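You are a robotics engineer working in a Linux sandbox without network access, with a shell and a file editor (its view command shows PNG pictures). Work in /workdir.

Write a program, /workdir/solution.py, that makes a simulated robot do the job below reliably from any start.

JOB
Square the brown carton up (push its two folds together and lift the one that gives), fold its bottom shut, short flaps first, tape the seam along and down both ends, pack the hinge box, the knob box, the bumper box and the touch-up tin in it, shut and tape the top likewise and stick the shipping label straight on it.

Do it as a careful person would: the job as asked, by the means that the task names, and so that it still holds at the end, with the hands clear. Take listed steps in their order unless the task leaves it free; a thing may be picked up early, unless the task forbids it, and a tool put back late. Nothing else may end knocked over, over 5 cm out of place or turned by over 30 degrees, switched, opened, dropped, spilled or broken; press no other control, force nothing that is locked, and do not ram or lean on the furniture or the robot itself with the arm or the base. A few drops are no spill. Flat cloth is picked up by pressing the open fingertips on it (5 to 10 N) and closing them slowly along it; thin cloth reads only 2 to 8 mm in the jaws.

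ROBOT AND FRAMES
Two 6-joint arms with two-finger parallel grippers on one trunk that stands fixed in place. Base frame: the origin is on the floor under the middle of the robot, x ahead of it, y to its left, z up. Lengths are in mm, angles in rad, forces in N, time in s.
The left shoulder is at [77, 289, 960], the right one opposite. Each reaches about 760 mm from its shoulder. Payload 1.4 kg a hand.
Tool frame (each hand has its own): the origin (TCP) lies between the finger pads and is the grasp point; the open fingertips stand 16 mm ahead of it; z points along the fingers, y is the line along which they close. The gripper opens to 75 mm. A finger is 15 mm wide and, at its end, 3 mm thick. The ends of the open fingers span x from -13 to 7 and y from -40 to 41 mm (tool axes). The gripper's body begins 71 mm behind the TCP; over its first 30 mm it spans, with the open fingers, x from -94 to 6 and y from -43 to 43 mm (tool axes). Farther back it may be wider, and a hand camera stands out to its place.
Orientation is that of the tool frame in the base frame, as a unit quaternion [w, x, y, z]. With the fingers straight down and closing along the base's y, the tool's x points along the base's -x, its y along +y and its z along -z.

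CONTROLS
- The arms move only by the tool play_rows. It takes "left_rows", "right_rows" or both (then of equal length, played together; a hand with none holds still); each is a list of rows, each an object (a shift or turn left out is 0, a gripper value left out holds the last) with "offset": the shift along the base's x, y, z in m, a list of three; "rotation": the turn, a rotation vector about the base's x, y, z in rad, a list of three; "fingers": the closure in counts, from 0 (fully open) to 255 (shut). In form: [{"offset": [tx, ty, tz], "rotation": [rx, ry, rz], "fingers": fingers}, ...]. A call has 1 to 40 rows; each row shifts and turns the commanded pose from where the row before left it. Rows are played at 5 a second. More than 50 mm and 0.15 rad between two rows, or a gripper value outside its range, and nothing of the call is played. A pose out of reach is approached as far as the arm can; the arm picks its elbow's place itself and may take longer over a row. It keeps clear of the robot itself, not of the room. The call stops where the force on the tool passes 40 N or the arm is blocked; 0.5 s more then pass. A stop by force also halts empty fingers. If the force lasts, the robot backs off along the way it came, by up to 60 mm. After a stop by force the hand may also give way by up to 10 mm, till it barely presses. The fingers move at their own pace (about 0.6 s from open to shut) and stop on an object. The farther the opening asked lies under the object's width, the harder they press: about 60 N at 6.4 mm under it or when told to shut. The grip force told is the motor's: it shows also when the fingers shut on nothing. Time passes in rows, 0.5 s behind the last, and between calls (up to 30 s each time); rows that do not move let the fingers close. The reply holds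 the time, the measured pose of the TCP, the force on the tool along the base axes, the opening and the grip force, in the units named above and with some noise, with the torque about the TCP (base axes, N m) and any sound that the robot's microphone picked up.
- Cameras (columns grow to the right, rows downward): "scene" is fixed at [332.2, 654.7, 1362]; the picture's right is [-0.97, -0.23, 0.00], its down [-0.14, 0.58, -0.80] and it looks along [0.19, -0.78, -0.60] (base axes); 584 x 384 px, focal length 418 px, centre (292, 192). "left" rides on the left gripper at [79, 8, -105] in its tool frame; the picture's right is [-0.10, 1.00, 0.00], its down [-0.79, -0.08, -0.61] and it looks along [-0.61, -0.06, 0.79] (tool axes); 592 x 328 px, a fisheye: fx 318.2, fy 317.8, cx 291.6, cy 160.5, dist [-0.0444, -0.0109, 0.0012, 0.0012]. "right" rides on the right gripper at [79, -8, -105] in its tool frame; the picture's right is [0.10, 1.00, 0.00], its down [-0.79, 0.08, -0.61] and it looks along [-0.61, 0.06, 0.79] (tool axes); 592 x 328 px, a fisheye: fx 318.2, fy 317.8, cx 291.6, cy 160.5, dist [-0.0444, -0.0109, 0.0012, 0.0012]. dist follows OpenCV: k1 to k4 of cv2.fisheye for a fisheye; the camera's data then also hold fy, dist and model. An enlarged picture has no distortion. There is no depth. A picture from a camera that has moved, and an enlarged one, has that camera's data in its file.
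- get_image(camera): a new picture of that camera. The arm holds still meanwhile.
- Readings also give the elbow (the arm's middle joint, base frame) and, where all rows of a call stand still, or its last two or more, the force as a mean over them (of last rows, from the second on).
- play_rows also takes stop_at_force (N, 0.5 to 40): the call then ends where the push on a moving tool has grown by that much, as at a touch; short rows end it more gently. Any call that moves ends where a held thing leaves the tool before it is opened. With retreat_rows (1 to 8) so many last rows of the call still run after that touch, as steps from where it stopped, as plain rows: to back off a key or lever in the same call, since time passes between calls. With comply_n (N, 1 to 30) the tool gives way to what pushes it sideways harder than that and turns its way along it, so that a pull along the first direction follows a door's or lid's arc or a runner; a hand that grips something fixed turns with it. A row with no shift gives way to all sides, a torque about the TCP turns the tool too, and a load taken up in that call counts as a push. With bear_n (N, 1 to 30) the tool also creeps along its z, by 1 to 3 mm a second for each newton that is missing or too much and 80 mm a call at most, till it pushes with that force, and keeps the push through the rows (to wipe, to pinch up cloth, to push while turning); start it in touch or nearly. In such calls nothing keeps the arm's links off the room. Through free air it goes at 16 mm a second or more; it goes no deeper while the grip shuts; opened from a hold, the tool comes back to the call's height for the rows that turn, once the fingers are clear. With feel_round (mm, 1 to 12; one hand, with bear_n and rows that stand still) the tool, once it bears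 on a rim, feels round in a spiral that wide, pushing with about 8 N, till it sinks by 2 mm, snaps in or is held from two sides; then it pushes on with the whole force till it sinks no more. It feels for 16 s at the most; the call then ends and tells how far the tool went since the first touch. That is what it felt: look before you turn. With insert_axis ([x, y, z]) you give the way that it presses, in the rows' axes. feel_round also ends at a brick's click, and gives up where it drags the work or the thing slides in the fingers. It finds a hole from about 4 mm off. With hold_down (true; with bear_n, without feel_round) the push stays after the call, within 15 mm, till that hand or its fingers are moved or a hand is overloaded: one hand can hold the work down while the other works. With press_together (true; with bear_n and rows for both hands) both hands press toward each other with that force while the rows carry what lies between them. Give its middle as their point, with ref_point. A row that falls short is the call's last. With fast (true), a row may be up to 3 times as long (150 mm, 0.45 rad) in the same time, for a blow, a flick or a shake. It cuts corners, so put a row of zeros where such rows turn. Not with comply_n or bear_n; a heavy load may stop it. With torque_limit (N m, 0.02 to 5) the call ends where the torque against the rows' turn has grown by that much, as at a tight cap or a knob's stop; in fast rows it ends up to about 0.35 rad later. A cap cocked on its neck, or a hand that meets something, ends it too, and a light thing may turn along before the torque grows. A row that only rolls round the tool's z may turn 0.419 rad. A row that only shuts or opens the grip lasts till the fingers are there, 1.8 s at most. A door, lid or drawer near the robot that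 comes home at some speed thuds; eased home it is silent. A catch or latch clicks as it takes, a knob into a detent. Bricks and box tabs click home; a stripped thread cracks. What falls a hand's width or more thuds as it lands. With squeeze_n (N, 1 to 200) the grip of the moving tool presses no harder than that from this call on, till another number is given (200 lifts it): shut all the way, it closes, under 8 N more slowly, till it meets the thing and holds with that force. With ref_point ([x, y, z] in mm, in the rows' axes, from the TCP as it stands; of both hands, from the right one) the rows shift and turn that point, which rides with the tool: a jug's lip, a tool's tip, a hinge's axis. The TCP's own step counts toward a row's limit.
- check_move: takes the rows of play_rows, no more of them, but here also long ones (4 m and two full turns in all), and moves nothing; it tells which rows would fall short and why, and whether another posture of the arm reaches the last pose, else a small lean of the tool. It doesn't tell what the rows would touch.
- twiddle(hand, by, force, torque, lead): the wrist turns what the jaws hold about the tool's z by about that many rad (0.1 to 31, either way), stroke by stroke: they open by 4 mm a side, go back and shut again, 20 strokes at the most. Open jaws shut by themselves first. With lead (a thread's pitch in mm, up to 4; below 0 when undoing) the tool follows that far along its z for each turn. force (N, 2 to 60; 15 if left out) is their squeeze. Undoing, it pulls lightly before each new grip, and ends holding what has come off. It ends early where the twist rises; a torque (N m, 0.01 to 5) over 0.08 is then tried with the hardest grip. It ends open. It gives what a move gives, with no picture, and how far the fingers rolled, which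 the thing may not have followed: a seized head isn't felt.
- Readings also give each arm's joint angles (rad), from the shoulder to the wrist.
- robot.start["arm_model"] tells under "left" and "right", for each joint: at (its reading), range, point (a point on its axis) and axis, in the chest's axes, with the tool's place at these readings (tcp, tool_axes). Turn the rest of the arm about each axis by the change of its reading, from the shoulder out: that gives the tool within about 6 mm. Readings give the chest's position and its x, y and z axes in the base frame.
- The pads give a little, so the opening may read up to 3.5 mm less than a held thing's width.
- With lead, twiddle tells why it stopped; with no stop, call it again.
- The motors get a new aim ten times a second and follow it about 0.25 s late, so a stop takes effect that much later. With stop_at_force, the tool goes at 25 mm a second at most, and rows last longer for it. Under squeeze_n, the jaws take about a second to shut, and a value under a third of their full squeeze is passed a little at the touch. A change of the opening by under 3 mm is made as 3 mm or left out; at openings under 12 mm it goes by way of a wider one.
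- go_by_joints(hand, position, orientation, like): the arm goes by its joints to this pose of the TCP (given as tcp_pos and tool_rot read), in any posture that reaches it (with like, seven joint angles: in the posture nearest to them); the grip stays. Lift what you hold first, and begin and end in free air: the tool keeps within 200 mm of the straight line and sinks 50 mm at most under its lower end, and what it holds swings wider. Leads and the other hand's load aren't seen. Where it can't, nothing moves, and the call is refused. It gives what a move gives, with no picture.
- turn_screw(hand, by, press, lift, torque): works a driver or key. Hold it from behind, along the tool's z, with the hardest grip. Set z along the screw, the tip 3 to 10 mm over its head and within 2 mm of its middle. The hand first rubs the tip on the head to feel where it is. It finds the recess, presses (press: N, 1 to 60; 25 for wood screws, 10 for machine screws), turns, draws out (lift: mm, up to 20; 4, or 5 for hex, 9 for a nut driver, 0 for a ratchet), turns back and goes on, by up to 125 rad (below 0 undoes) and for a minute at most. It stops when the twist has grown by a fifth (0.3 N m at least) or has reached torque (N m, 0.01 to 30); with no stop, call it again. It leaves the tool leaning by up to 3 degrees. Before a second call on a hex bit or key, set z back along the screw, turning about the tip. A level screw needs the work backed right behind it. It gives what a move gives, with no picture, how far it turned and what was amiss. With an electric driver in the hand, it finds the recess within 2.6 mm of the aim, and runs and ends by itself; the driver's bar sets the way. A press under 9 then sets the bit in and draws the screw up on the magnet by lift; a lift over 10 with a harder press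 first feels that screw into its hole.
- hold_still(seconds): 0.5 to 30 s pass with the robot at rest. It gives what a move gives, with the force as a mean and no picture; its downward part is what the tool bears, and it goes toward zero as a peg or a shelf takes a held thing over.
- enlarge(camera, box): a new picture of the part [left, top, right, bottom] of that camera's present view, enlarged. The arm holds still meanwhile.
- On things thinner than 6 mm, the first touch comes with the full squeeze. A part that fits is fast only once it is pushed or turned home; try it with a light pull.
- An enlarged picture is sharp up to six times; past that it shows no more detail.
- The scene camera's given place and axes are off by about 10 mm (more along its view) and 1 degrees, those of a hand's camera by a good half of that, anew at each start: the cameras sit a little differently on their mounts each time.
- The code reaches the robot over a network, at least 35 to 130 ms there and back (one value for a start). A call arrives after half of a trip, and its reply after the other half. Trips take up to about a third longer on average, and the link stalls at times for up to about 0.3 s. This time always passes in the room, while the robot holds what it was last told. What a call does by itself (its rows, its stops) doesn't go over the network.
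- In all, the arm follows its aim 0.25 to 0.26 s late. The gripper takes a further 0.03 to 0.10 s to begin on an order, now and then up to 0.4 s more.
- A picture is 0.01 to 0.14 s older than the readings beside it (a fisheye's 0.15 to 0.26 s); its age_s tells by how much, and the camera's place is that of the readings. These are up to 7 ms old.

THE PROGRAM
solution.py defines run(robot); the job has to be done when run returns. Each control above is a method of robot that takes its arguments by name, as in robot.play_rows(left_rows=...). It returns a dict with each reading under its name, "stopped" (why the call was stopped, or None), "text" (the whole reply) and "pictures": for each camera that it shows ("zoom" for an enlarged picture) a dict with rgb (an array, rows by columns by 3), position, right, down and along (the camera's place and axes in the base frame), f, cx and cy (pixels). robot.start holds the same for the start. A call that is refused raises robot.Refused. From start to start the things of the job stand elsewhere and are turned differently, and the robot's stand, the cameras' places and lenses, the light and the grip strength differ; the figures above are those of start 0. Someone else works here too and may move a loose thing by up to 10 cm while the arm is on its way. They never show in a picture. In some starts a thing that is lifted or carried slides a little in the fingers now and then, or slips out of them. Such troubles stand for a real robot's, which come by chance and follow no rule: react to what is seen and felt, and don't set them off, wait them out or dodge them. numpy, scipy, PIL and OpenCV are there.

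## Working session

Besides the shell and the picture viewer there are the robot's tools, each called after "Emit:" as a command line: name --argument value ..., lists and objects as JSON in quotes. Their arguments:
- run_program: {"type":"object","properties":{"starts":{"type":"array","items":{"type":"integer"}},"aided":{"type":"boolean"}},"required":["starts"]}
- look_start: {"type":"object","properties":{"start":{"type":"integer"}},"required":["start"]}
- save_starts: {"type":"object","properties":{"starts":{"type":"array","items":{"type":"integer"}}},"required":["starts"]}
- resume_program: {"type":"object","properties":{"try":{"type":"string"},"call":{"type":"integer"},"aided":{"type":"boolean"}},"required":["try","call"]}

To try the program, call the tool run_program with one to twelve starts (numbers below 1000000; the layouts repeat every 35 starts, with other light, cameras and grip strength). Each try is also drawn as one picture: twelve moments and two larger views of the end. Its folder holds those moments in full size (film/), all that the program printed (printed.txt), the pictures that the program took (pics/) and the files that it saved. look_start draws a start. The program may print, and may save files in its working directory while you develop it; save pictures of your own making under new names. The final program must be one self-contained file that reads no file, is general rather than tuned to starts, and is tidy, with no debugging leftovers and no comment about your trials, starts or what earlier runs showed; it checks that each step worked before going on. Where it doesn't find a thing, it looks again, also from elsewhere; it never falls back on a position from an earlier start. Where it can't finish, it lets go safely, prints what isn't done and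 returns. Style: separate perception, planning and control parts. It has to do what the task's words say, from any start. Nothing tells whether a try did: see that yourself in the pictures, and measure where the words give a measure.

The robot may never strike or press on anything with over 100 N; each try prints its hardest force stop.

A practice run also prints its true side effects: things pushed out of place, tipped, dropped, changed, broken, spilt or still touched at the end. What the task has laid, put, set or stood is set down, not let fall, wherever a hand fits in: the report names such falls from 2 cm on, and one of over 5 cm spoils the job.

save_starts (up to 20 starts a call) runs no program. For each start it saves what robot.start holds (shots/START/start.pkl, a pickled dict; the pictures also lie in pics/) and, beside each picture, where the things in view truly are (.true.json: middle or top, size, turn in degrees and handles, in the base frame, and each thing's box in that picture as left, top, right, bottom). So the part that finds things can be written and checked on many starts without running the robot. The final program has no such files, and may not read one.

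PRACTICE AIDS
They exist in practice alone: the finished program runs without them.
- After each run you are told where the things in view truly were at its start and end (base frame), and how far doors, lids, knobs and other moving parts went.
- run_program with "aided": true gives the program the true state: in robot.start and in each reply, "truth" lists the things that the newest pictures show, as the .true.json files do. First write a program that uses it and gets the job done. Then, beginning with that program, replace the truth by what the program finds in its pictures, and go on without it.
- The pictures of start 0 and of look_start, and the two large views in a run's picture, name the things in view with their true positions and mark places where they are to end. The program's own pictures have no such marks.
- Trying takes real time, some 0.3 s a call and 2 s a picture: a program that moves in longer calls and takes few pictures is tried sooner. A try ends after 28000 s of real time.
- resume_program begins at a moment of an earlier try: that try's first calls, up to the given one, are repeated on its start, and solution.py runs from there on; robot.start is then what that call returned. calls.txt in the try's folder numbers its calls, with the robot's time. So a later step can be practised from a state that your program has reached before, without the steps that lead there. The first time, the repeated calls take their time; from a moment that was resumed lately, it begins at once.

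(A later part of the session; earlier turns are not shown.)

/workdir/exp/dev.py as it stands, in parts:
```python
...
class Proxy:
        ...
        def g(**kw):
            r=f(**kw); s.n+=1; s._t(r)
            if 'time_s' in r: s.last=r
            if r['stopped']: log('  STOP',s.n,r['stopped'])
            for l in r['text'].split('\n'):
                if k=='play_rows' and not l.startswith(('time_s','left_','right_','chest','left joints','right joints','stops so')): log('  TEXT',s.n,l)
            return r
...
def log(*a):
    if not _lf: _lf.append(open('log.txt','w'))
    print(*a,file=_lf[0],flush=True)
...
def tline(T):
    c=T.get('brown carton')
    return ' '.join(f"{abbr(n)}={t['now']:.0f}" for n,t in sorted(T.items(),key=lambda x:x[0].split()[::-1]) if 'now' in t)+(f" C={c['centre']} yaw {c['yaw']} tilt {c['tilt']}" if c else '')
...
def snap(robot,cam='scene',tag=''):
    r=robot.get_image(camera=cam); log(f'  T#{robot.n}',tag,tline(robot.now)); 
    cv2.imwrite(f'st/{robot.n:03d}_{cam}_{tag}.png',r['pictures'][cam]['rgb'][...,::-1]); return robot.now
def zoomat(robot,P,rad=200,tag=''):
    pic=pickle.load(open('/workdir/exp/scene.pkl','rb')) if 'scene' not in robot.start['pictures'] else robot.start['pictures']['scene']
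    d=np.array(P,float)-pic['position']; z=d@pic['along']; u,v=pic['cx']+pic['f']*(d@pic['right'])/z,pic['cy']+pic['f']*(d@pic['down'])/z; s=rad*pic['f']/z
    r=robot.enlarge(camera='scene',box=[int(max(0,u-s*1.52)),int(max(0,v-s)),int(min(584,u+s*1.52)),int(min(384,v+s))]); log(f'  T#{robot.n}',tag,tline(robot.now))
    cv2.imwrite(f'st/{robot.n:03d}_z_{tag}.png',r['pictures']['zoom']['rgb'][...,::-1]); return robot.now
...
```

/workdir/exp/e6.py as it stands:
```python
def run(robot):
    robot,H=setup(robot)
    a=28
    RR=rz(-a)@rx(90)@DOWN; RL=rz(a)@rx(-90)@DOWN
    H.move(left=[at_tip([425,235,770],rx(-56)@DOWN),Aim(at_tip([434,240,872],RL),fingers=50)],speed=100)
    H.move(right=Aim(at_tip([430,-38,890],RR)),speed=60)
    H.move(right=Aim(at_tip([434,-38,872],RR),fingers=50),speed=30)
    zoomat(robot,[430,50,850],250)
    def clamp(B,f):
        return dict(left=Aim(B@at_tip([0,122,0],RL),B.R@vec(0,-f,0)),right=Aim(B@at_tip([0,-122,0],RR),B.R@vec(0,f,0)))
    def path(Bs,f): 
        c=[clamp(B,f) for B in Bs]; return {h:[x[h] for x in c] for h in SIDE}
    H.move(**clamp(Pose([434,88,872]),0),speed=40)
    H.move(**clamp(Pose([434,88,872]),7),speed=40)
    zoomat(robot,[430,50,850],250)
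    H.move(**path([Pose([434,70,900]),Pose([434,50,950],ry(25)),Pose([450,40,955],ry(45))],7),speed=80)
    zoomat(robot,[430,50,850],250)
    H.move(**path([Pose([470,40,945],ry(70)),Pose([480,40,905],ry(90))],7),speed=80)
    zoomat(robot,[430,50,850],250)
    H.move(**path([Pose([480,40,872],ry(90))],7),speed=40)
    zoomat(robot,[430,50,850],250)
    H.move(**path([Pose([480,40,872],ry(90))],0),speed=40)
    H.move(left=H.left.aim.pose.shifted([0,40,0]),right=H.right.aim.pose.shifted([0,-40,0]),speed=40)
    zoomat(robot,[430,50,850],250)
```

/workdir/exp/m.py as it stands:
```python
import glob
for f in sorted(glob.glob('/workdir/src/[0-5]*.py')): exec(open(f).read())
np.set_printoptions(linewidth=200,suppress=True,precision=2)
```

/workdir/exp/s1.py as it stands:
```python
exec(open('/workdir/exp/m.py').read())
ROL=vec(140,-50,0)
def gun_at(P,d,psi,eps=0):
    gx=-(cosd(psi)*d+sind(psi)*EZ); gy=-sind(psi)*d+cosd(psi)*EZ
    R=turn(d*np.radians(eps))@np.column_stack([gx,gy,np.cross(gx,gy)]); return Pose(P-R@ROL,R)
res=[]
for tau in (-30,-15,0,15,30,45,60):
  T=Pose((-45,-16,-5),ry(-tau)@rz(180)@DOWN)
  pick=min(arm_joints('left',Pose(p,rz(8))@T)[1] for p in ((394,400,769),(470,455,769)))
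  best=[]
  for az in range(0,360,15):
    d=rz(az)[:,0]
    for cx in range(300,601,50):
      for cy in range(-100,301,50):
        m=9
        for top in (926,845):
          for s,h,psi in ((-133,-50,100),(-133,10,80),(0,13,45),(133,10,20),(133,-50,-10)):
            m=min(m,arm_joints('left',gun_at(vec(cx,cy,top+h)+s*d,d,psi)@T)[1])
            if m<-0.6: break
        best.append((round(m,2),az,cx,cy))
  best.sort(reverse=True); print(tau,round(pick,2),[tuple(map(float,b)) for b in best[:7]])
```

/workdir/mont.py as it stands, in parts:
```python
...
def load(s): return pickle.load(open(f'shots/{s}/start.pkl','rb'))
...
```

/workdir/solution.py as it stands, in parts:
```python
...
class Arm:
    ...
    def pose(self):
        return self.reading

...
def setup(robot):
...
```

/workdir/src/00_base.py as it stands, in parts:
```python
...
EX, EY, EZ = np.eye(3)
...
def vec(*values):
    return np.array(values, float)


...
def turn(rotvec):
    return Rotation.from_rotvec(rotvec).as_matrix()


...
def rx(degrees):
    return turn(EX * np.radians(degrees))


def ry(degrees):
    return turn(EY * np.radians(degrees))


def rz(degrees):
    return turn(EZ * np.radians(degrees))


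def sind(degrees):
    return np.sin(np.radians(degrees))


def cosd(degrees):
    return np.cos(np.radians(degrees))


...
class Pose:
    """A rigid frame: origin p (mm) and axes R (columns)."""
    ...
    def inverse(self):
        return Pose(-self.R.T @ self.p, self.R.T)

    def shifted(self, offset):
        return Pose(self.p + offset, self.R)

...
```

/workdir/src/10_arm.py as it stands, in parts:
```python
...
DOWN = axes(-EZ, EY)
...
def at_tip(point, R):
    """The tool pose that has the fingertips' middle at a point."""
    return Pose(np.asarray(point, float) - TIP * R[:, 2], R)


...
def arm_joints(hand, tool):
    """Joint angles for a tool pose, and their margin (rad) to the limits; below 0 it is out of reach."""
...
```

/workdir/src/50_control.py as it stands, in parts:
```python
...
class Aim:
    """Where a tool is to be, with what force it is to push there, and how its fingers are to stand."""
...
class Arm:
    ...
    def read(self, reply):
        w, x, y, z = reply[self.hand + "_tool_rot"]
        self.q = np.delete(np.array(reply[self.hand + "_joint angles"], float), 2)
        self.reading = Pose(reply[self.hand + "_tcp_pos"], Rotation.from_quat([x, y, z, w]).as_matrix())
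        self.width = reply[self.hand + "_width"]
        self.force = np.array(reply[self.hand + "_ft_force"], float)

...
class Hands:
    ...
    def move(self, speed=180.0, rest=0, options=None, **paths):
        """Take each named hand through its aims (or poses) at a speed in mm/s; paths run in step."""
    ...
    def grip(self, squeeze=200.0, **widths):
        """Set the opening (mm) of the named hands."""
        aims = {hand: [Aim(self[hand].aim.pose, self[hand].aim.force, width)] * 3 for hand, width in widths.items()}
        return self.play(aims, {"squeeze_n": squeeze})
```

View /workdir/v/a.png

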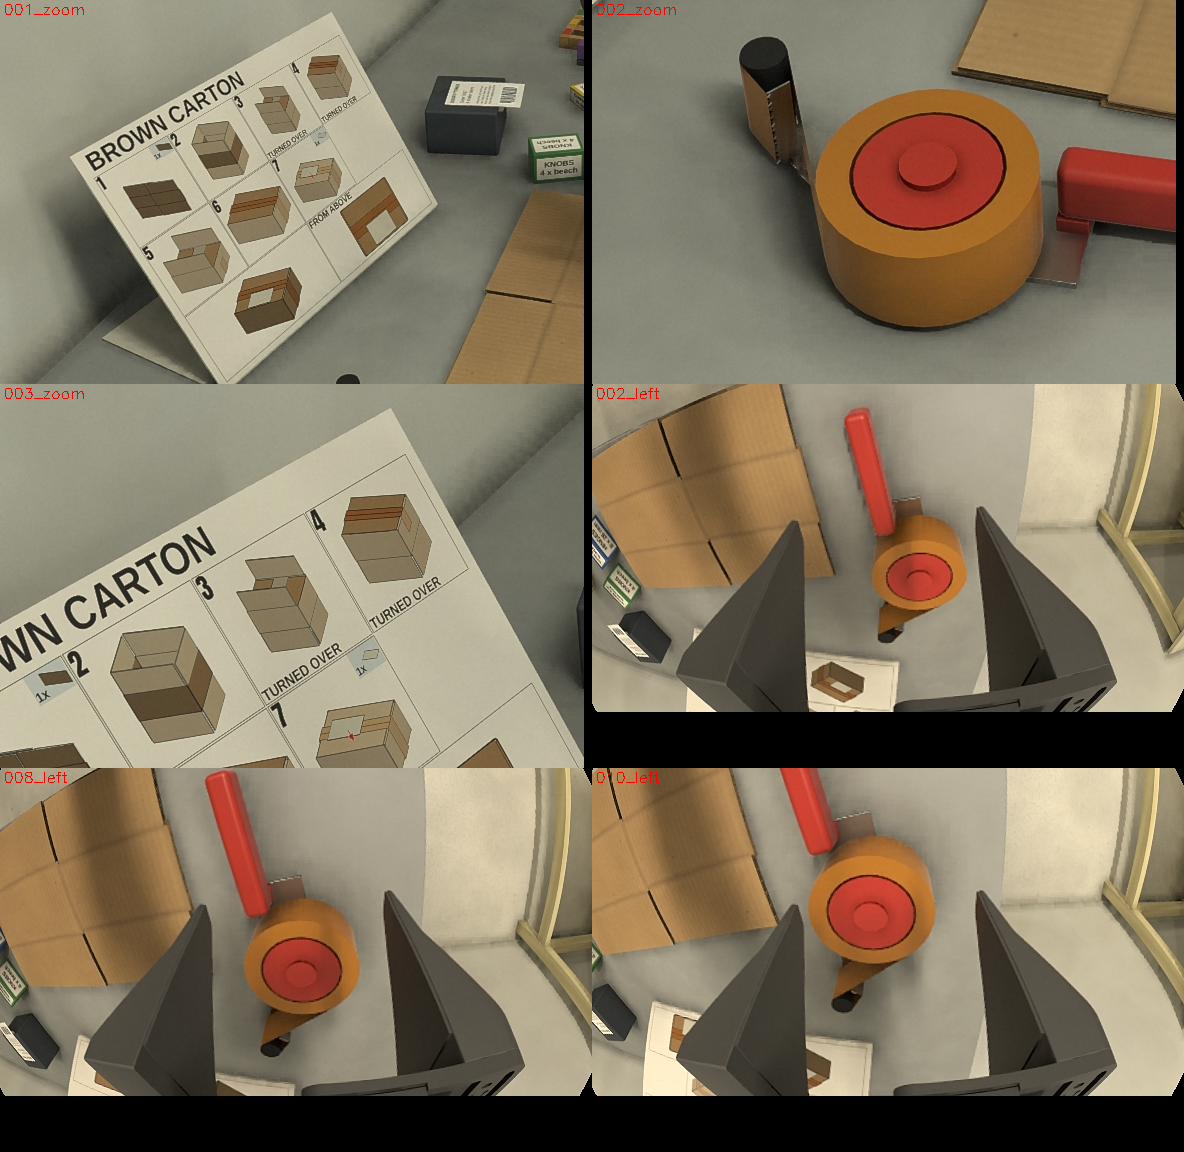

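```bash
cd /workdir && cat > dry.py <<'E'
#!/usr/bin/env python3
"""Kinematic dry run of solution.py against a fake robot."""
import os,sys,pickle,runpy,re,glob,shutil,numpy as np
from scipy.spatial.transform import Rotation as Ro
shutil.rmtree('/tmp/dry',ignore_errors=True); os.makedirs('/tmp/dry'); os.chdir('/tmp/dry')
G=runpy.run_path('/workdir/solution.py'); G=G['run'].__globals__
class Fake:
    class Refused(Exception): pass
    def __init__(s): s.start=pickle.load(open('/workdir/shots/8/start.pkl','rb')); s.start['text']=''; s.start['stopped']=None; s.rows=0
    def __getattr__(s,k):
        def f(**kw):
            r=dict(s.start); r['pictures']=dict(r['pictures'],zoom=r['pictures']['scene'])
            s.rows+=max(len(kw.get('left_rows',[])),len(kw.get('right_rows',[])))
            for h,a in HH[0].arms.items():
                r[h+'_tcp_pos']=a.aim.pose.p; r[h+'_tool_rot']=np.roll(Ro.from_matrix(a.aim.pose.R).as_quat(),1)
            return r
        return f
HH=[]; setup=G['setup']
def su(r): x=setup(r); HH.append(x[1]); return x
G['setup']=su; G['DRY']=True
worst={}
jf=G['Arm'].joints_for
def j(self,pose):
    q,m=jf(self,pose); k=(HH[0].robot.n+1,self.hand)
    if m<0.08 and m<worst.get(k,(9,))[0]: worst[k]=(m,q,pose.p)
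    return q,max(m,0)
G['Arm'].joints_for=j
f=Fake(); G['run'](f)
for k,(m,q,p) in worst.items(): print('TIGHT',k,round(m,2),' '.join('%.2f'%x for x in q),p.round())
print('dry ok, rows',f.rows)
E
chmod +x dry.py; sed -i 's/^python3 -m py_compile solution.py/python3 -m py_compile solution.py \&\& { [ -n "$NODRY" ] || .\/dry.py 2>\&1 | tail -12; }/' mk
sed -i 's/^cd \/workdir; d=/cd \/workdir; rm -f v\/a.png; d=/' last; ./mk e6 013_start8 41
```

```text
TIGHT (42, 'left') -0.09 -0.36 0.92 2.28 -1.63 0.13 1.57 [426. 254. 872.]
TIGHT (43, 'right') -0.1 0.24 0.83 2.38 -1.63 0.73 1.57 [422. -52. 890.]
TIGHT (44, 'right') -0.14 0.24 0.91 2.33 -1.67 0.73 1.57 [426. -52. 872.]
TIGHT (46, 'left') -0.13 -0.27 0.91 2.32 -1.66 0.22 1.57 [426. 224. 872.]
TIGHT (46, 'right') -0.14 0.24 0.91 2.33 -1.67 0.73 1.57 [426. -52. 872.]
TIGHT (47, 'left') -0.13 -0.27 0.91 2.32 -1.66 0.22 1.57 [426. 224. 872.]
TIGHT (47, 'right') -0.13 0.25 0.91 2.33 -1.67 0.74 1.57 [426. -48. 872.]
TIGHT (49, 'left') -0.13 -0.27 0.91 2.32 -1.66 0.22 1.57 [426. 224. 872.]
TIGHT (49, 'right') -0.13 0.25 0.91 2.33 -1.67 0.74 1.57 [426. -48. 872.]
dry ok, rows 87
```

```bash
cd /workdir && sed -i 's/RR=rz(-a)@rx(90)@DOWN; RL=rz(a)@rx(-90)@DOWN/RR=ry(16)@rz(-a)@rx(90)@DOWN; RL=ry(16)@rz(a)@rx(-90)@DOWN/' exp/e6.py; ./mk e6 013_start8 41
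```

```text
TIGHT (56, 'left') 0.06 -0.19 1.08 1.17 1.47 0.57 1.23 [482. 216. 879.]
dry ok, rows 85
```

Emit:
resume_program --try "013_start8" --call 41 --aided true

```text
start 8: the program ran to its end; ended at 69 s after 16 calls; force stops 0; side effects: none; picture: runs/015_start8/film.png
truly, at the start (base frame, mm): brown carton middle [425.0, 155.0, 742.0], turned -90.0 degrees; hinge box middle [325.0, -199.0, 762.0], turned -158.0 degrees; brown carton inside top [380.0, 155.0, 828.0], turned -90.0 degrees; knob box middle [343.0, -383.0, 765.0], turned -12.0 degrees; bumper box middle [368.0, -297.0, 754.0], turned 104.0 degrees; touch-up tin middle [454.0, -314.0, 758.0], turned -143.0 degrees; shipping label middle [615.0, -260.0, 815.0], turned -90.0 degrees; brown carton front bottom flap middle [331.0, 155.0, 742.0], turned to 0.0 degrees (shut 90.0, open 0.0); brown carton left bottom flap middle [335.0, 190.0, 749.0], turned to 0.0 degrees (shut 90.0, open 0.0); brown carton back bottom flap middle [331.0, -15.0, 752.0], turned to 0.0 degrees (shut 90.0, open 0.0); brown carton left wall middle [425.0, 190.0, 749.0], turned to 2.0 degrees (shut 90.0, open 0.0); brown carton back wall middle [425.0, -15.0, 752.0], turned to 178.0 degrees (shut 90.0, open 0.0); brown carton front top flap middle [519.0, 155.0, 742.0], turned to 0.0 degrees (shut 90.0, open 0.0); brown carton left top flap middle [515.0, 190.0, 749.0], turned to 0.0 degrees (shut 90.0, open 0.0); brown carton back top flap middle [519.0, -15.0, 752.0], turned to 0.0 degrees (shut 90.0, open 0.0); red tape gun middle [444.0, 402.0, 769.0], turned 5.0 degrees
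truly, at the end (base frame, mm): brown carton middle [442.0, 179.0, 742.0], turned -97.0 degrees; hinge box middle [321.0, -226.0, 762.0], turned -180.0 degrees; brown carton inside top [398.0, 185.0, 828.0], turned -97.0 degrees; knob box middle [343.0, -383.0, 765.0], turned -12.0 degrees; bumper box middle [368.0, -297.0, 754.0], turned 104.0 degrees; touch-up tin middle [454.0, -314.0, 758.0], turned -143.0 degrees; shipping label middle [615.0, -260.0, 815.0], turned -90.0 degrees; brown carton left top flap middle [537.0, 215.0, 787.0], turned to 0.0 degrees (shut 90.0, open 0.0); brown carton left wall middle [448.0, 226.0, 787.0], turned to 29.5 degrees (shut 90.0, open 0.0); brown carton front top flap middle [535.0, 167.0, 742.0], turned to -0.0 degrees (shut 90.0, open 0.0); brown carton right top flap middle [506.0, -25.0, 784.0], turned to -0.1 degrees (shut 90.0, open 0.0); brown carton left bottom flap middle [359.0, 238.0, 787.0], turned to 0.0 degrees (shut 90.0, open 0.0); brown carton right wall middle [417.0, -14.0, 784.0], turned to 29.5 degrees (shut 90.0, open 0.0); brown carton back top flap middle [516.0, 21.0, 829.0], turned to 0.0 degrees (shut 90.0, open 0.0); brown carton back wall middle [423.0, 33.0, 829.0], turned to 150.5 degrees (shut 90.0, open 0.0); brown carton front bottom flap middle [349.0, 192.0, 742.0], turned to 0.1 degrees (shut 90.0, open 0.0)
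truly, parts that move: brown carton front bottom flap turns from 90 (shut) to 0 (open) degrees: 0 at the start, 0 to 0.2 on the way, 0.1 at the end; brown carton left bottom flap turns from 90 (shut) to 0 (open) degrees: 0 at the start, 0 to 0 on the way, 0 at the end; brown carton back bottom flap turns from 90 (shut) to 0 (open) degrees: 0 at the start, 0 to 0 on the way, 0 at the end; brown carton left wall turns from 90 (shut) to 0 (open) degrees: 2 at the start, 2 to 91.7 on the way, 29.5 at the end; brown carton back wall turns from 90 (shut) to 0 (open) degrees: 178 at the start, 88.3 to 178 on the way, 150.5 at the end; brown carton front top flap turns from 90 (shut) to 0 (open) degrees: 0 at the start, 0 to 0 on the way, -0 at the end; brown carton left top flap turns from 90 (shut) to 0 (open) degrees: 0 at the start, 0 to 0 on the way, 0 at the end; brown carton back top flap turns from 90 (shut) to 0 (open) degrees: 0 at the start, 0 to 0 on the way, 0 at the end
```

```bash
cd /workdir && ./last . 3 0.7
```

```text
runs/015_start8/
#42 t48.5 l aim [434. 240. 872.] err [-4.3 -1.7 -3.7] [-0.1  0.9 -0.2] F [ 4.4  2.  -3.5] w 49.9
#43 t52.9 r aim [430. -38. 890.] err [ 1.4 -1.  13.1] [ 1.2 -3.2  0.3] F [ 1.  -1.9  6.2] w 0.0
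#44 t54.3 r aim [434. -38. 872.] err [-2.9 -1.4 -2.8] [ 0.5  1.5 -0.4] F [-2.7 -1.8  4.3] w 50.2
  T#45  BBF=0 LBF=0 RBF=-0 BTF=0 LTF=0 RTF=-0 BW=128 LW=52 RW=52 C=[443.0, 170.0, 742.0] yaw -94.0 tilt 0
#46 t55.7 l aim [434. 210. 872.] err [-0.5  3.6 -3.1] [ 0.2 -0.4  0.6] F [-1.4  4.6  3.6] w 49.9
#46 t55.7 r aim [434. -34. 872.] err [ 0.7 -3.7 -3.8] [ 0.4  1.3 -0.7] F [-2.7 -3.1  2.8] w 50.2
#47 t56.9 l aim [434. 210. 872.] err [-2.7 -7.7 -3.5] [ 0.3  0.  -0.8] F [0.5 1.2 0.6] w 49.9
#47 t56.9 r aim [434. -34. 872.] err [-7.4  8.7 -2.8] [0.5 0.9 1.2] F [-2.4 -1.5  2.6] w 50.2
  T#48  BBF=0 FBF=0 LBF=0 RBF=-0 LTF=0 RTF=-0 BW=142 LW=38 RW=38 C=[446.0, 169.0, 758.0] yaw -95.0 tilt 8
#49 t60.8 l aim [450. 162. 955.] err [ -5.9 -13.8   3. ] [-1.7 -0.4 -2.5] F [-5.2 -1.6 -0.1] w 49.9
#49 t60.8 r aim [450. -82. 955.] err [-9.3 15.2  3.3] [ 1.4 -0.7  2.8] F [-6.9  1.4  0.6] w 50.2
  T#50  BBF=0 LBF=0 RBF=-0 BTF=0 LTF=0 RTF=-0 BW=150 LW=30 RW=30 C=[442.0, 179.0, 742.0] yaw -97.0 tilt 0
#51 t64.3 l aim [480. 162. 905.] err [ -5.2 -17.    2.1] [-1.5  0.6 -1.3] F [-7.9 -1.7  1.1] w 49.9
#51 t64.3 r aim [480. -82. 905.] err [-8.3 16.8  0.5] [ 1.4 -0.   2.1] F [-6.   1.3  1.2] w 50.2
  T#52  BBF=0 LBF=0 BTF=0 FTF=-0 LTF=0 RTF=-0 BW=150 LW=30 RW=30 C=[442.0, 179.0, 742.0] yaw -97.0 tilt 0
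#53 t66.0 l aim [480. 162. 872.] err [ -7.4 -17.    0.7] [-1.4  1.6 -1.3] F [-1.1  1.3  1.6] w 49.9
#53 t66.0 r aim [480. -82. 872.] err [-10.7  16.7   1.1] [ 1.7 -0.2  2.2] F [0.3 0.4 2.2] w 50.2
  T#54  LBF=0 RBF=-0 BTF=0 FTF=-0 LTF=0 RTF=-0 BW=150 LW=30 RW=30 C=[442.0, 179.0, 742.0] yaw -97.0 tilt 0
#55 t67.3 l aim [480. 162. 872.] err [-6.2 -7.8 -5.4] [-0.2  1.4 -0.9] F [-3.1 -1.   2.1] w 49.9
#55 t67.3 r aim [480. -82. 872.] err [-2.1  1.4 -1.6] [ 1.5 -0.1  0. ] F [-2.9  1.3  2.5] w 50.2
#56 t68.8 l aim [480. 202. 872.] err [ 2.3  1.  -4.3] [ 0.2 -0.9  0.3] F [-7.4 -5.   2.3] w 49.9
#56 t68.8 r aim [ 480. -122.  872.] err [-0.   0.6 -3.3] [ 0.   0.1 -0.2] F [-7.8  3.6  0.8] w 50.2
  T#57  FBF=0 LBF=0 BTF=0 FTF=-0 LTF=0 RTF=-0 BW=150 LW=30 RW=30 C=[442.0, 179.0, 742.0] yaw -97.0 tilt 0
```

View /workdir/v/a.png

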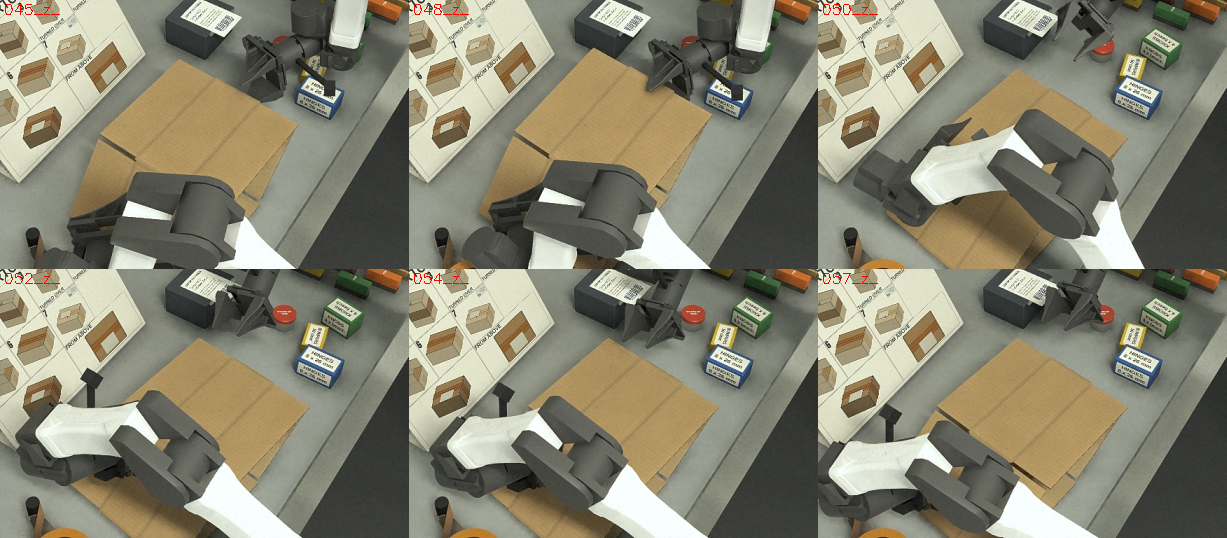

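```bash
cd /workdir && grep -A1 -E '^#(1[0-3][0-9]|14[0-2]) ' runs/013_start8/log.txt | sed 's/BBF.*LW/LW/; s/RW=.*C=/C=/' | paste - - | awk 'NR%2==0' | cut -c1-190
```

```text
#101 t103.9 r aim [422.  -89.3 879.6] err [-0.4  3.7 18.9] [ 3.1 -0.3 -0.6] F [5.5 0.3 5.1] w 0.0	   dn 67.5 LW=73 C=[434.0, 88.0, 742.0] yaw -89.0 tilt 0
#103 t105.8 r aim [ 422.  -124.8  860. ] err [-0.5 -2.5 16.3] [ 2.7  0.4 -1.4] F [-1.4 -4.2 10. ] w 0.0	   dn 52.5 LW=56 C=[434.0, 88.0, 742.0] yaw -89.0 tilt 0
#105 t107.8 r aim [ 422.  -154.7  832.3] err [ -0.5 -10.2   7.7] [ 0.9  0.7 -1.4] F [ 0.9 -5.   6.4] w 0.0	   dn 37.5 LW=37 C=[434.0, 89.0, 742.0] yaw -89.0 tilt 0
#107 t109.8 r aim [ 422. -159.  827.] err [ -0.1 -10.1   7.6] [-0.4 -0.3 -0.7] F [-0.9 -6.   0.7] w 0.0	   up 35.0 LW=35 C=[434.0, 89.0, 742.0] yaw -89.0 tilt 0
#109 t111.7 r aim [ 422.  -140.6  847.1] err [ -0.1 -11.9   8.4] [-0.4 -0.2 -0.8] F [-1.2 -6.2  1.6] w 0.0	   up 45.0 LW=44 C=[434.0, 89.0, 742.0] yaw -89.0 tilt 0
#111 t113.7 r aim [ 422.  -119.2  863.9] err [ -0.1 -10.   11.8] [-0.3  0.1 -1.2] F [-1.2 -6.2  1.6] w 0.0	   up 55.0 LW=55 C=[434.0, 89.0, 742.0] yaw -89.0 tilt 0
#113 t115.7 r aim [422.  -95.5 876.9] err [-0.  -6.  15.3] [ 0.3 -0.  -1.1] F [-0.8 -4.5  3.8] w 0.0	   up 65.0 LW=66 C=[434.0, 89.0, 742.0] yaw -89.0 tilt 0
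#115 t117.6 r aim [422.  -70.2 885.9] err [-0.4  0.  17.3] [ 1. -1.  0.] F [ 2.7 -2.1  4.2] w 0.0	   up 75.0 LW=78 C=[434.0, 88.0, 743.0] yaw -89.0 tilt 0
#117 t119.6 r aim [422.  -44.1 890.4] err [-0.3  4.7 15.9] [3.4 0.  0. ] F [ 1.2 -2.1  7.2] w 0.0	   up 85.0 LW=88 C=[434.0, 88.0, 743.0] yaw -89.0 tilt 1
#119 t121.6 r aim [422.  -18.  890.4] err [ 0.3  4.2 15. ] [ 3.1 -0.2  0.4] F [ 1.  -1.8  7.3] w 0.0	   up 95.0 LW=96 C=[434.0, 88.0, 743.0] yaw -89.0 tilt 1
#121 t123.7 r aim [422.    7.4 885.9] err [ 0.9  4.1 15.8] [ 2.9 -0.4  0.5] F [ 1.6 -0.8  6.1] w 0.0	   up 105.0 LW=104 C=[434.0, 88.0, 743.0] yaw -89.0 tilt 1
#123 t125.8 r aim [422.   31.3 876.9] err [ 1.4  4.5 17.2] [ 3.3 -1.   1. ] F [2.4 0.4 6. ] w 0.0	   up 115.0 LW=113 C=[434.0, 88.0, 743.0] yaw -89.0 tilt 1
#125 t127.9 r aim [422.   52.9 863.9] err [ 1.4  5.8 20.3] [ 3.4 -1.5  1.2] F [2.5 1.2 6.2] w 0.0	   up 125.0 LW=121 C=[434.0, 88.0, 744.0] yaw -89.0 tilt 1
#127 t130.0 r aim [422.   71.6 847.1] err [-2.8 -1.3 13. ] [2.1 0.3 1.2] F [ 1.7 -5.3  6. ] w 0.0	   up 135.0 LW=135 C=[429.0, 63.0, 743.0] yaw -89.0 tilt 1
   dn 127.5 LW=132 C=[429.0, 62.0, 742.0] yaw -89.0 tilt 0	#130 t132.1 r aim [422.   42.4 870.9] err [0.2 2.4 4.9] [ 1.5 -0.6  0.4] F [-0.8  0.9 -2.5] w 0.0
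   dn 112.5 LW=120 C=[430.0, 62.0, 742.0] yaw -89.0 tilt 0	#132 t134.0 r aim [422.    7.4 885.9] err [1.3 3.1 7.8] [ 1.6 -0.5  0.2] F [-0.6  0.  -3.1] w 0.0
   dn 97.5 LW=107 C=[430.0, 62.0, 742.0] yaw -89.0 tilt 0	#134 t136.1 r aim [422. -31. 891.] err [ 1.9  4.9 13.2] [ 2.8 -0.7  0.1] F [-0.6  1.3 -0.8] w 0.0
   dn 82.5 LW=96 C=[430.0, 62.0, 742.0] yaw -89.0 tilt 0	#136 t138.1 r aim [422.  -70.2 885.9] err [ 1.8  9.2 20.8] [ 4.2 -1.1  0.2] F [-1.1  1.8  2. ] w 0.0
   dn 67.5 LW=84 C=[430.0, 62.0, 742.0] yaw -89.0 tilt 0	#138 t140.0 r aim [ 422.  -107.6  870.9] err [ 1.4 13.3 31.1] [ 6.1 -0.8 -0.6] F [ 1.3 -1.3 10.1] w 0.0
   dn 52.5 LW=71 C=[430.0, 62.0, 742.0] yaw -89.0 tilt 0	--
#141 t143.6 r aim [ 422.  -154.7  832.3] err [-0.6 -4.1 14.2] [ 0.6  0.5 -1.1] F [-2.1 -6.8  8.8] w 0.0	   dn 37.5 LW=41 C=[432.0, 90.0, 743.0] yaw -90.0 tilt 0
```

```bash
cd /workdir && cat > exp/e7.py <<'E'
def run(robot):
    robot,H=setup(robot)
    def st(): 
        T=robot.T; return T['brown carton']['centre'],T['left wall']['now']
    H.move(right=Aim(H.right.pose.shifted([0,-15,25])),speed=40); log(tline(robot.now))
    H.move(right=at_tip([430,-190,930],rx(60)@DOWN),speed=100)
    zoomat(robot,[430,50,850],250)
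    for top in (100,115,130,145):
        c,a=st(); y0=c[1]-120
        def arc(a,off,r=130): return at_tip([c[0],y0-r*cosd(a)-off*sind(a),742+r*sind(a)-off*cosd(a)],rx(min(62,150-a))@DOWN)
        a=max(a,35)
        H.move(right=arc(a,25),speed=100)
        if top==130: H.move(left=Aim(at_tip([422,202,741],rx(-66)@DOWN),(0,0,-3)))
        H.move(right=[arc(x,3) for x in np.linspace(a,top,8)],speed=50); zoomat(robot,[430,50,850],250)
        for x in np.arange(top-15,top-76,-15):
            H.move(right=arc(x,3),speed=50); log('   ',x,tline(robot.now))
            if st()[1]>x+12: break
        zoomat(robot,[430,50,850],250)
E
./mk e7 013_start8 65
```

```text
Traceback (most recent call last):
  File "/workdir/./dry.py", line 28, in <module>
    f=Fake(); G['run'](f)
              ~~~~~~~~^^^
  File "/workdir/solution.py", line 371, in run
    c,a=st(); y0=c[1]-120
        ~~^^
  File "/workdir/solution.py", line 366, in st
    T=robot.T; return T['brown carton']['centre'],T['left wall']['now']
                      ~^^^^^^^^^^^^^^^^
KeyError: 'brown carton'
```

Emit:
resume_program --try "013_start8" --call 65 --aided true

```text
start 8: the program crashed; ended at 121 s after 32 calls; force stops 0; side effects: parcel gun is still touched; picture: runs/016_start8/film.png
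truly, at the start (base frame, mm): brown carton middle [425.0, 155.0, 742.0], turned -90.0 degrees; hinge box middle [325.0, -199.0, 762.0], turned -158.0 degrees; brown carton inside top [380.0, 155.0, 828.0], turned -90.0 degrees; knob box middle [343.0, -383.0, 765.0], turned -12.0 degrees; bumper box middle [368.0, -297.0, 754.0], turned 104.0 degrees; touch-up tin middle [454.0, -314.0, 758.0], turned -143.0 degrees; shipping label middle [615.0, -260.0, 815.0], turned -90.0 degrees; brown carton front bottom flap middle [331.0, 155.0, 742.0], turned to 0.0 degrees (shut 90.0, open 0.0); brown carton left bottom flap middle [335.0, 190.0, 749.0], turned to 0.0 degrees (shut 90.0, open 0.0); brown carton back bottom flap middle [331.0, -15.0, 752.0], turned to 0.0 degrees (shut 90.0, open 0.0); brown carton left wall middle [425.0, 190.0, 749.0], turned to 2.0 degrees (shut 90.0, open 0.0); brown carton back wall middle [425.0, -15.0, 752.0], turned to 178.0 degrees (shut 90.0, open 0.0); brown carton front top flap middle [519.0, 155.0, 742.0], turned to 0.0 degrees (shut 90.0, open 0.0); brown carton left top flap middle [515.0, 190.0, 749.0], turned to 0.0 degrees (shut 90.0, open 0.0); brown carton back top flap middle [519.0, -15.0, 752.0], turned to 0.0 degrees (shut 90.0, open 0.0); red tape gun middle [444.0, 402.0, 769.0], turned 5.0 degrees
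truly, at the end (base frame, mm): brown carton middle [440.0, 80.0, 742.0], turned -93.0 degrees; hinge box middle [321.0, -226.0, 762.0], turned -180.0 degrees; knob box middle [343.0, -383.0, 765.0], turned -12.0 degrees; bumper box middle [368.0, -297.0, 754.0], turned 104.0 degrees; touch-up tin middle [454.0, -314.0, 758.0], turned -143.0 degrees; shipping label middle [615.0, -260.0, 815.0], turned -90.0 degrees; brown carton right wall middle [433.0, -68.0, 824.0], turned to 71.5 degrees (shut 90.0, open 0.0); brown carton left wall middle [444.0, 175.0, 825.0], turned to 71.5 degrees (shut 90.0, open 0.0); brown carton right top flap middle [523.0, -72.0, 824.0], turned to -0.0 degrees (shut 90.0, open 0.0); brown carton right bottom flap middle [344.0, -65.0, 824.0], turned to -0.0 degrees (shut 90.0, open 0.0); brown carton left bottom flap middle [354.0, 179.0, 825.0], turned to 0.0 degrees (shut 90.0, open 0.0); brown carton left top flap middle [534.0, 170.0, 825.0], turned to 1.2 degrees (shut 90.0, open 0.0); brown carton back wall middle [438.0, 26.0, 907.0], turned to 108.5 degrees (shut 90.0, open 0.0); brown carton front bottom flap middle [346.0, 84.0, 743.0], turned to 1.2 degrees (shut 90.0, open 0.0); brown carton back top flap middle [531.0, 22.0, 907.0], turned to -0.3 degrees (shut 90.0, open 0.0); brown carton back bottom flap middle [344.0, 30.0, 907.0], turned to 0.0 degrees (shut 90.0, open 0.0)
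truly, parts that move: brown carton front bottom flap turns from 90 (shut) to 0 (open) degrees: 0 at the start, 0 to 1.2 on the way, 1.2 at the end; brown carton left bottom flap turns from 90 (shut) to 0 (open) degrees: 0 at the start, 0 to 0 on the way, 0 at the end; brown carton back bottom flap turns from 90 (shut) to 0 (open) degrees: 0 at the start, 0 to 0 on the way, 0 at the end; brown carton left wall turns from 90 (shut) to 0 (open) degrees: 2 at the start, 2 to 132.5 on the way, 71.5 at the end; brown carton back wall turns from 90 (shut) to 0 (open) degrees: 178 at the start, 47.5 to 178 on the way, 108.5 at the end; brown carton front top flap turns from 90 (shut) to 0 (open) degrees: 0 at the start, 0 to 1 on the way, 1 at the end; brown carton left top flap turns from 90 (shut) to 0 (open) degrees: 0 at the start, 0 to 2.6 on the way, 1.2 at the end; brown carton back top flap turns from 90 (shut) to 0 (open) degrees: 0 at the start, -0.3 to 0 on the way, -0.3 at the end
Traceback (most recent call last):
  File "solution.py", line 376, in run
    H.move(right=[arc(x,3) for x in np.linspace(a,top,8)],speed=50); zoomat(robot,[430,50,850],250)
    ~~~~~~^^^^^^^^^^^^^^^^^^^^^^^^^^^^^^^^^^^^^^^^^^^^^^^^^^^^^^^^^
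  File "solution.py", line 273, in move
    return self.play({hand: aims + [aims[-1]] * rest for hand, aims in rows.items()}, options or {})
           ~~~~~~~~~^^^^^^^^^^^^^^^^^^^^^^^^^^^^^^^^^^^^^^^^^^^^^^^^^^^^^^^^^^^^^^^^^^^^^^^^^^^^^^^^
  File "solution.py", line 334, in play
    ok=_play(self,aims,options); r=self.robot
  File "solution.py", line 279, in play
    commands = {hand: self[hand].command_for(aim) for hand, aim in zip(aims, together)}
                      ~~~~~~~~~~~~~~~~~~~~~~^^^^^
  File "solution.py", line 233, in command_for
    raise Failure(f"the {self.hand} hand cannot reach {aim.pose.p.round()}")
<run_path>.Failure: the right hand cannot reach [440.  60. 838.]
```

```bash
cd /workdir && ./last . 3 0.6 | sed 's/[BFLR][BT]F=-*0 //g'
```

```text
runs/016_start8/
#66 t70.1 r aim [425.2  -3.6 926.4] err [-0.3 -1.5 -2.8] [-0.4  0.  -0.3] F [-1.4  0.9 -3.7] w 0.0
BW=85 LW=95 RW=95 C=[430.0, 88.0, 752.0] yaw -91.0 tilt 4
#67 t72.7 r aim [ 430. -190.  930.] err [ 2.3 -0.8 -3.6] [-0.1  0.3 -0.5] F [-7.6  3.2 -0.6] w 0.0
  T#68  FTF=1 BW=141 LW=39 RW=39 C=[433.0, 87.0, 742.0] yaw -89.0 tilt 0
#69 t74.7 r aim [ 433.  -149.7  804.6] err [-6.9 -1.8 -5. ] [-0.2  1.7  0.2] F [ 0.  -1.3  2.6] w 0.0
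#70 t79.3 r aim [433.  -13.4 870.5] err [ 0.3 -1.6 -0.9] [ 0.2 -0.1 -0. ] F [-5.2 -4.3 -0.2] w 0.0
  T#71  FTF=1 BW=85 LW=95 RW=95 C=[436.0, 88.0, 750.0] yaw -88.0 tilt 3
#72 t81.3 r aim [433.  -47.3 871.2] err [-1.9 -2.9 -6.9] [-1.1  0.6 -0.6] F [ 0.  -0.4  2.3] w 0.0
    85 FTF=1 BW=101 LW=79 RW=79 C=[434.0, 88.0, 749.0] yaw -89.0 tilt 3
#73 t82.7 r aim [433.  -80.3 863.1] err [-2.  -2.5 -5.1] [-0.6  0.4 -0.4] F [-7.1  0.8  1. ] w 0.0
    70 BW=112 LW=68 RW=68 C=[434.0, 88.0, 743.0] yaw -89.0 tilt 1
#74 t84.1 r aim [ 433.  -110.   846.8] err [-2.4 -1.7 -3.7] [-0.4  0.5  0. ] F [-7.3  2.3  1.7] w 0.0
    55 BW=126 LW=54 RW=54 C=[434.0, 88.0, 742.0] yaw -89.0 tilt 0
#75 t85.4 r aim [ 433.  -134.5  823.3] err [-2.1 -0.6 -2.6] [-0.2  0.7 -0.3] F [-7.3  2.2  1.5] w 0.0
    40 BW=139 LW=41 RW=41 C=[434.0, 88.0, 742.0] yaw -89.0 tilt 0
#76 t86.8 r aim [ 433.  -152.1  794.2] err [-2.6  0.2 -2.6] [ 0.   0.8 -0. ] F [-7.   3.2  2. ] w 0.0
    25 BW=140 LW=40 RW=40 C=[434.0, 88.0, 742.0] yaw -89.0 tilt 0
  T#77  BW=140 LW=40 RW=40 C=[434.0, 88.0, 742.0] yaw -89.0 tilt 0
#78 t87.7 r aim [ 434.  -148.2  805.4] err [-1.  -1.8 -0.5] [0.  0.3 0. ] F [ 1.1 -0.3 -3.2] w 0.0
#79 t93.9 r aim [434.   20.2 861.1] err [ 0.9 -4.6 -2.9] [-0.2  0.1  0. ] F [-9.  -5.   0.4] w 0.0
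  T#80  FTF=1 BW=67 LW=113 RW=113 C=[438.0, 88.0, 749.0] yaw -87.0 tilt 3
#81 t95.9 r aim [434.  -12.4 870.5] err [-2.2 -6.1 -7.5] [-1.2  0.8 -0.5] F [ 7.2  0.9 -2.1] w 0.0
    100 FTF=1 BW=83 LW=97 RW=97 C=[434.0, 87.0, 747.0] yaw -89.0 tilt 2
#82 t97.7 r aim [434.  -46.3 871.2] err [-2.1 -3.1 -8.7] [-1.2  0.9 -0.6] F [-0.1 -0.2  2.3] w 0.0
    85 FTF=1 BW=99 LW=81 RW=81 C=[434.0, 88.0, 746.0] yaw -89.0 tilt 2
#83 t99.3 r aim [434.  -79.3 863.1] err [-1.2 -1.1 -4.8] [-0.5  0.6 -0.3] F [-7.2  0.9  0.8] w 0.0
    70 BW=110 LW=70 RW=70 C=[435.0, 88.0, 742.0] yaw -89.0 tilt 0
#84 t100.7 r aim [ 434.  -109.   846.8] err [-1.7 -0.6 -3.4] [-0.4  0.6 -0.2] F [-6.6  2.2  1.2] w 0.0
    55 BW=125 LW=55 RW=55 C=[435.0, 88.0, 742.0] yaw -89.0 tilt 0
#85 t102.1 r aim [ 434.  -133.5  823.3] err [-3.6  0.7 -2.8] [ 0.1  0.8 -0. ] F [-7.2  3.4  2.4] w 0.0
    40 BW=133 LW=47 RW=47 C=[435.0, 88.0, 742.0] yaw -89.0 tilt 0
  T#86  BW=133 LW=47 RW=47 C=[435.0, 88.0, 742.0] yaw -89.0 tilt 0
#87 t103.0 r aim [ 435.  -138.8  820.2] err [-2.7  1.  -2.5] [0.2 0.5 0.1] F [-7.2  3.   2.1] w 0.0
  TEXT 88 the left forearm leant on something, up to 16 N
#88 t103.9 l aim [422. 202. 741.] err [16.   6.9 -4. ] [ 4.2 -4.7 -1.2] F [-4.9 -4.7  7.1] w 0.0
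  TEXT 89 the left forearm leant on something, up to 13 N
#89 t111.1 r aim [435.   49.3 843.5] err [-3.3 -4.9  2.3] [-0.2  0.7  0. ] F [-9.2 -8.8  0.3] w 0.0
  T#90  FBF=1 FTF=1 LTF=3 BW=48 LW=132 RW=132 C=[440.0, 82.0, 747.0] yaw -93.0 tilt 2
  TEXT 91 the left forearm leant on something, up to 10 N
#91 t113.2 r aim [435.   20.2 861.1] err [-3.6 -4.4 -5. ] [-1.2  0.7 -0.3] F [ 8.2  4.1 -1. ] w 0.0
    115 FBF=1 FTF=1 LTF=1 BW=62 LW=118 RW=118 C=[439.0, 78.0, 742.0] yaw -93.0 tilt 0
  TEXT 92 the left forearm leant on something, up to 8 N
#92 t115.2 r aim [435.  -12.4 870.5] err [-0.9 -2.8 -2.9] [-0.8  0.5 -0.2] F [ 7.6  1.3 -1.4] w 0.0
    100 FBF=1 FTF=1 LTF=1 BW=78 LW=102 RW=102 C=[440.0, 79.0, 742.0] yaw -92.0 tilt 0
  TEXT 93 the left forearm leant on something, up to 8 N
#93 t117.0 r aim [435.  -46.3 871.2] err [-2.9 -1.9 -5.5] [-0.6  0.7 -0.5] F [0.  0.3 3. ] w 0.0
    85 FBF=1 LTF=1 BW=93 LW=87 RW=87 C=[440.0, 80.0, 742.0] yaw -93.0 tilt 0
  TEXT 94 the left forearm leant on something, up to 9 N
#94 t118.4 r aim [435.  -79.3 863.1] err [-0.5  0.5 -1.4] [-0.2  0.5 -0.1] F [-7.5  2.3  1.1] w 0.0
    70 LTF=1 BW=107 LW=74 RW=74 C=[440.0, 80.0, 742.0] yaw -93.0 tilt 0
  TEXT 95 the left forearm leant on something, up to 10 N
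#95 t119.8 r aim [ 435.  -109.   846.8] err [-1.7  0.5 -1.9] [-0.2  0.5  0. ] F [-6.4  2.3  0.9] w 0.0
    55 FBF=1 FTF=1 LTF=1 BW=108 LW=72 RW=72 C=[440.0, 80.0, 742.0] yaw -93.0 tilt 0
  T#96  FBF=1 FTF=1 LTF=1 BW=108 LW=72 RW=72 C=[440.0, 80.0, 742.0] yaw -93.0 tilt 0
  TEXT 97 the left forearm leant on something, up to 9 N
#97 t120.6 r aim [ 440.  -105.   857.3] err [-0.4 -0.5 -0.7] [ 0.4  0.1 -0.2] F [-0.7 -1.8 -2.9] w 0.0
    commands = {hand: self[hand].command_for(aim) for hand, aim in zip(aims, together)}
                      ~~~~~~~~~~~~~~~~~~~~~~^^^^^
  File "solution.py", line 233, in command_for
    raise Failure(f"the {self.hand} hand cannot reach {aim.pose.p.round()}")
<run_path>.Failure: the right hand cannot reach [440.  60. 838.]
```

```bash
cd /workdir
sed -i "s/s.start\['stopped'\]=None;/s.start['stopped']=None; import json; s.start['truth']=sum([json.load(open(f))['things'] for f in glob.glob('\/workdir\/shots\/8\/pics\/*.true.json')],[]);/" dry.py
cat > exp/s2.py <<'E'
exec(open('/workdir/exp/s1.py').read().split('res=')[0])
for tau in (0,10,20,30,40):
  T=Pose((-75,-16,-5),ry(-tau)@DOWN)
  best=[]
  for az in range(90,200,10):
    d=rz(az)[:,0]
    for cx in range(350,501,25):
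      for cy in range(50,226,25):
        m=min(arm_joints('left',gun_at(vec(cx,cy,752+h)+s*d,d,psi)@T)[1] for s,h,psi in ((-75,13,75),(0,13,45),(75,13,45),(75,25,95)))
        best.append((round(m,2),az,cx,cy))
  best.sort(reverse=True); print(tau,[tuple(map(float,b)) for b in best[:4]])
E
python3 exp/s2.py
```

```text
0 [(-0.55, 130.0, 350.0, 200.0), (-0.58, 140.0, 350.0, 225.0), (-0.61, 130.0, 350.0, 175.0), (-0.64, 140.0, 375.0, 225.0)]
10 [(0.14, 140.0, 500.0, 175.0), (0.14, 140.0, 500.0, 150.0), (0.14, 140.0, 475.0, 175.0), (0.14, 130.0, 500.0, 75.0)]
20 [(0.31, 130.0, 500.0, 75.0), (0.28, 130.0, 475.0, 75.0), (0.27, 140.0, 500.0, 150.0), (0.27, 130.0, 450.0, 75.0)]
30 [(0.28, 140.0, 500.0, 125.0), (0.28, 130.0, 500.0, 75.0), (0.25, 150.0, 500.0, 200.0), (0.25, 140.0, 475.0, 125.0)]
40 [(0.25, 130.0, 500.0, 75.0), (0.22, 150.0, 500.0, 200.0), (0.22, 140.0, 500.0, 125.0), (0.22, 140.0, 475.0, 125.0)]
```

```bash
cd /workdir && cat > exp/e8.py <<'E'
ROL=vec(140,-50,0)
def gun_at(P,d,psi,eps=0):
    gx=-(cosd(psi)*d+sind(psi)*EZ); gy=-sind(psi)*d+cosd(psi)*EZ
    R=turn(d*np.radians(eps))@np.column_stack([gx,gy,np.cross(gx,gy)]); return Pose(P-R@ROL,R)
def run(robot):
    robot,H=setup(robot)
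    T=Pose((-75,-16,-3),ry(-20)@DOWN); G=Pose((444,402,769),rz(5)); g=G@T
    def gl(): log('   ',[(n,t) for n,t in robot.now.items() if 'tape' in n])
    H.move(left=Aim(g.shifted([-30,0,120]),fingers=60),right=Aim(at_tip([500,-115,850],rx(30)@DOWN),fingers=0))
    H.move(left=g,right=Aim(at_tip([500,-115,753],rx(30)@DOWN),(0,0,-10)),speed=80)
    H.grip(left=0); zoomat(robot,[444,402,769],150); gl()
    H.left.load=(T.inverse()([10,0,0]),4.0)
    H.move(left=g.shifted([0,0,130]),speed=80); zoomat(robot,[444,402,880],150); gl()
    d=rz(135)[:,0]; c=vec(470,120,753)
    H.left.contact=T.inverse()(ROL)
    def A(s,h,psi,f=0): return Aim(gun_at(c+s*d+h*EZ,d,psi)@T,(0,0,-f))
    H.move(left=[A(60,120,45),A(-75,50,75)],speed=150); zoomat(robot,[500,90,850],150); gl(); snap(robot,'left')
    H.move(left=[A(-75,13,75),A(-75,13,75,6)],speed=40); zoomat(robot,[500,90,790],80); gl()
    H.move(left=[A(-30,13,50,6),A(0,13,45,6)],speed=40); zoomat(robot,[470,120,790],100); gl(); snap(robot,'left')
    H.move(left=[A(75,13,45,6)],speed=40); zoomat(robot,[470,120,790],100); gl()
    for psi in (60,75,90,100):
        H.move(left=[A(75,13,psi,6)],speed=40); zoomat(robot,[440,150,790],70); gl()
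    snap(robot,'left')
    H.move(left=[A(85,50,70,0)],speed=40); zoomat(robot,[470,120,790],100); gl(); snap(robot,'left')
E
./mk e8
```

```text
dry ok, rows 149
```

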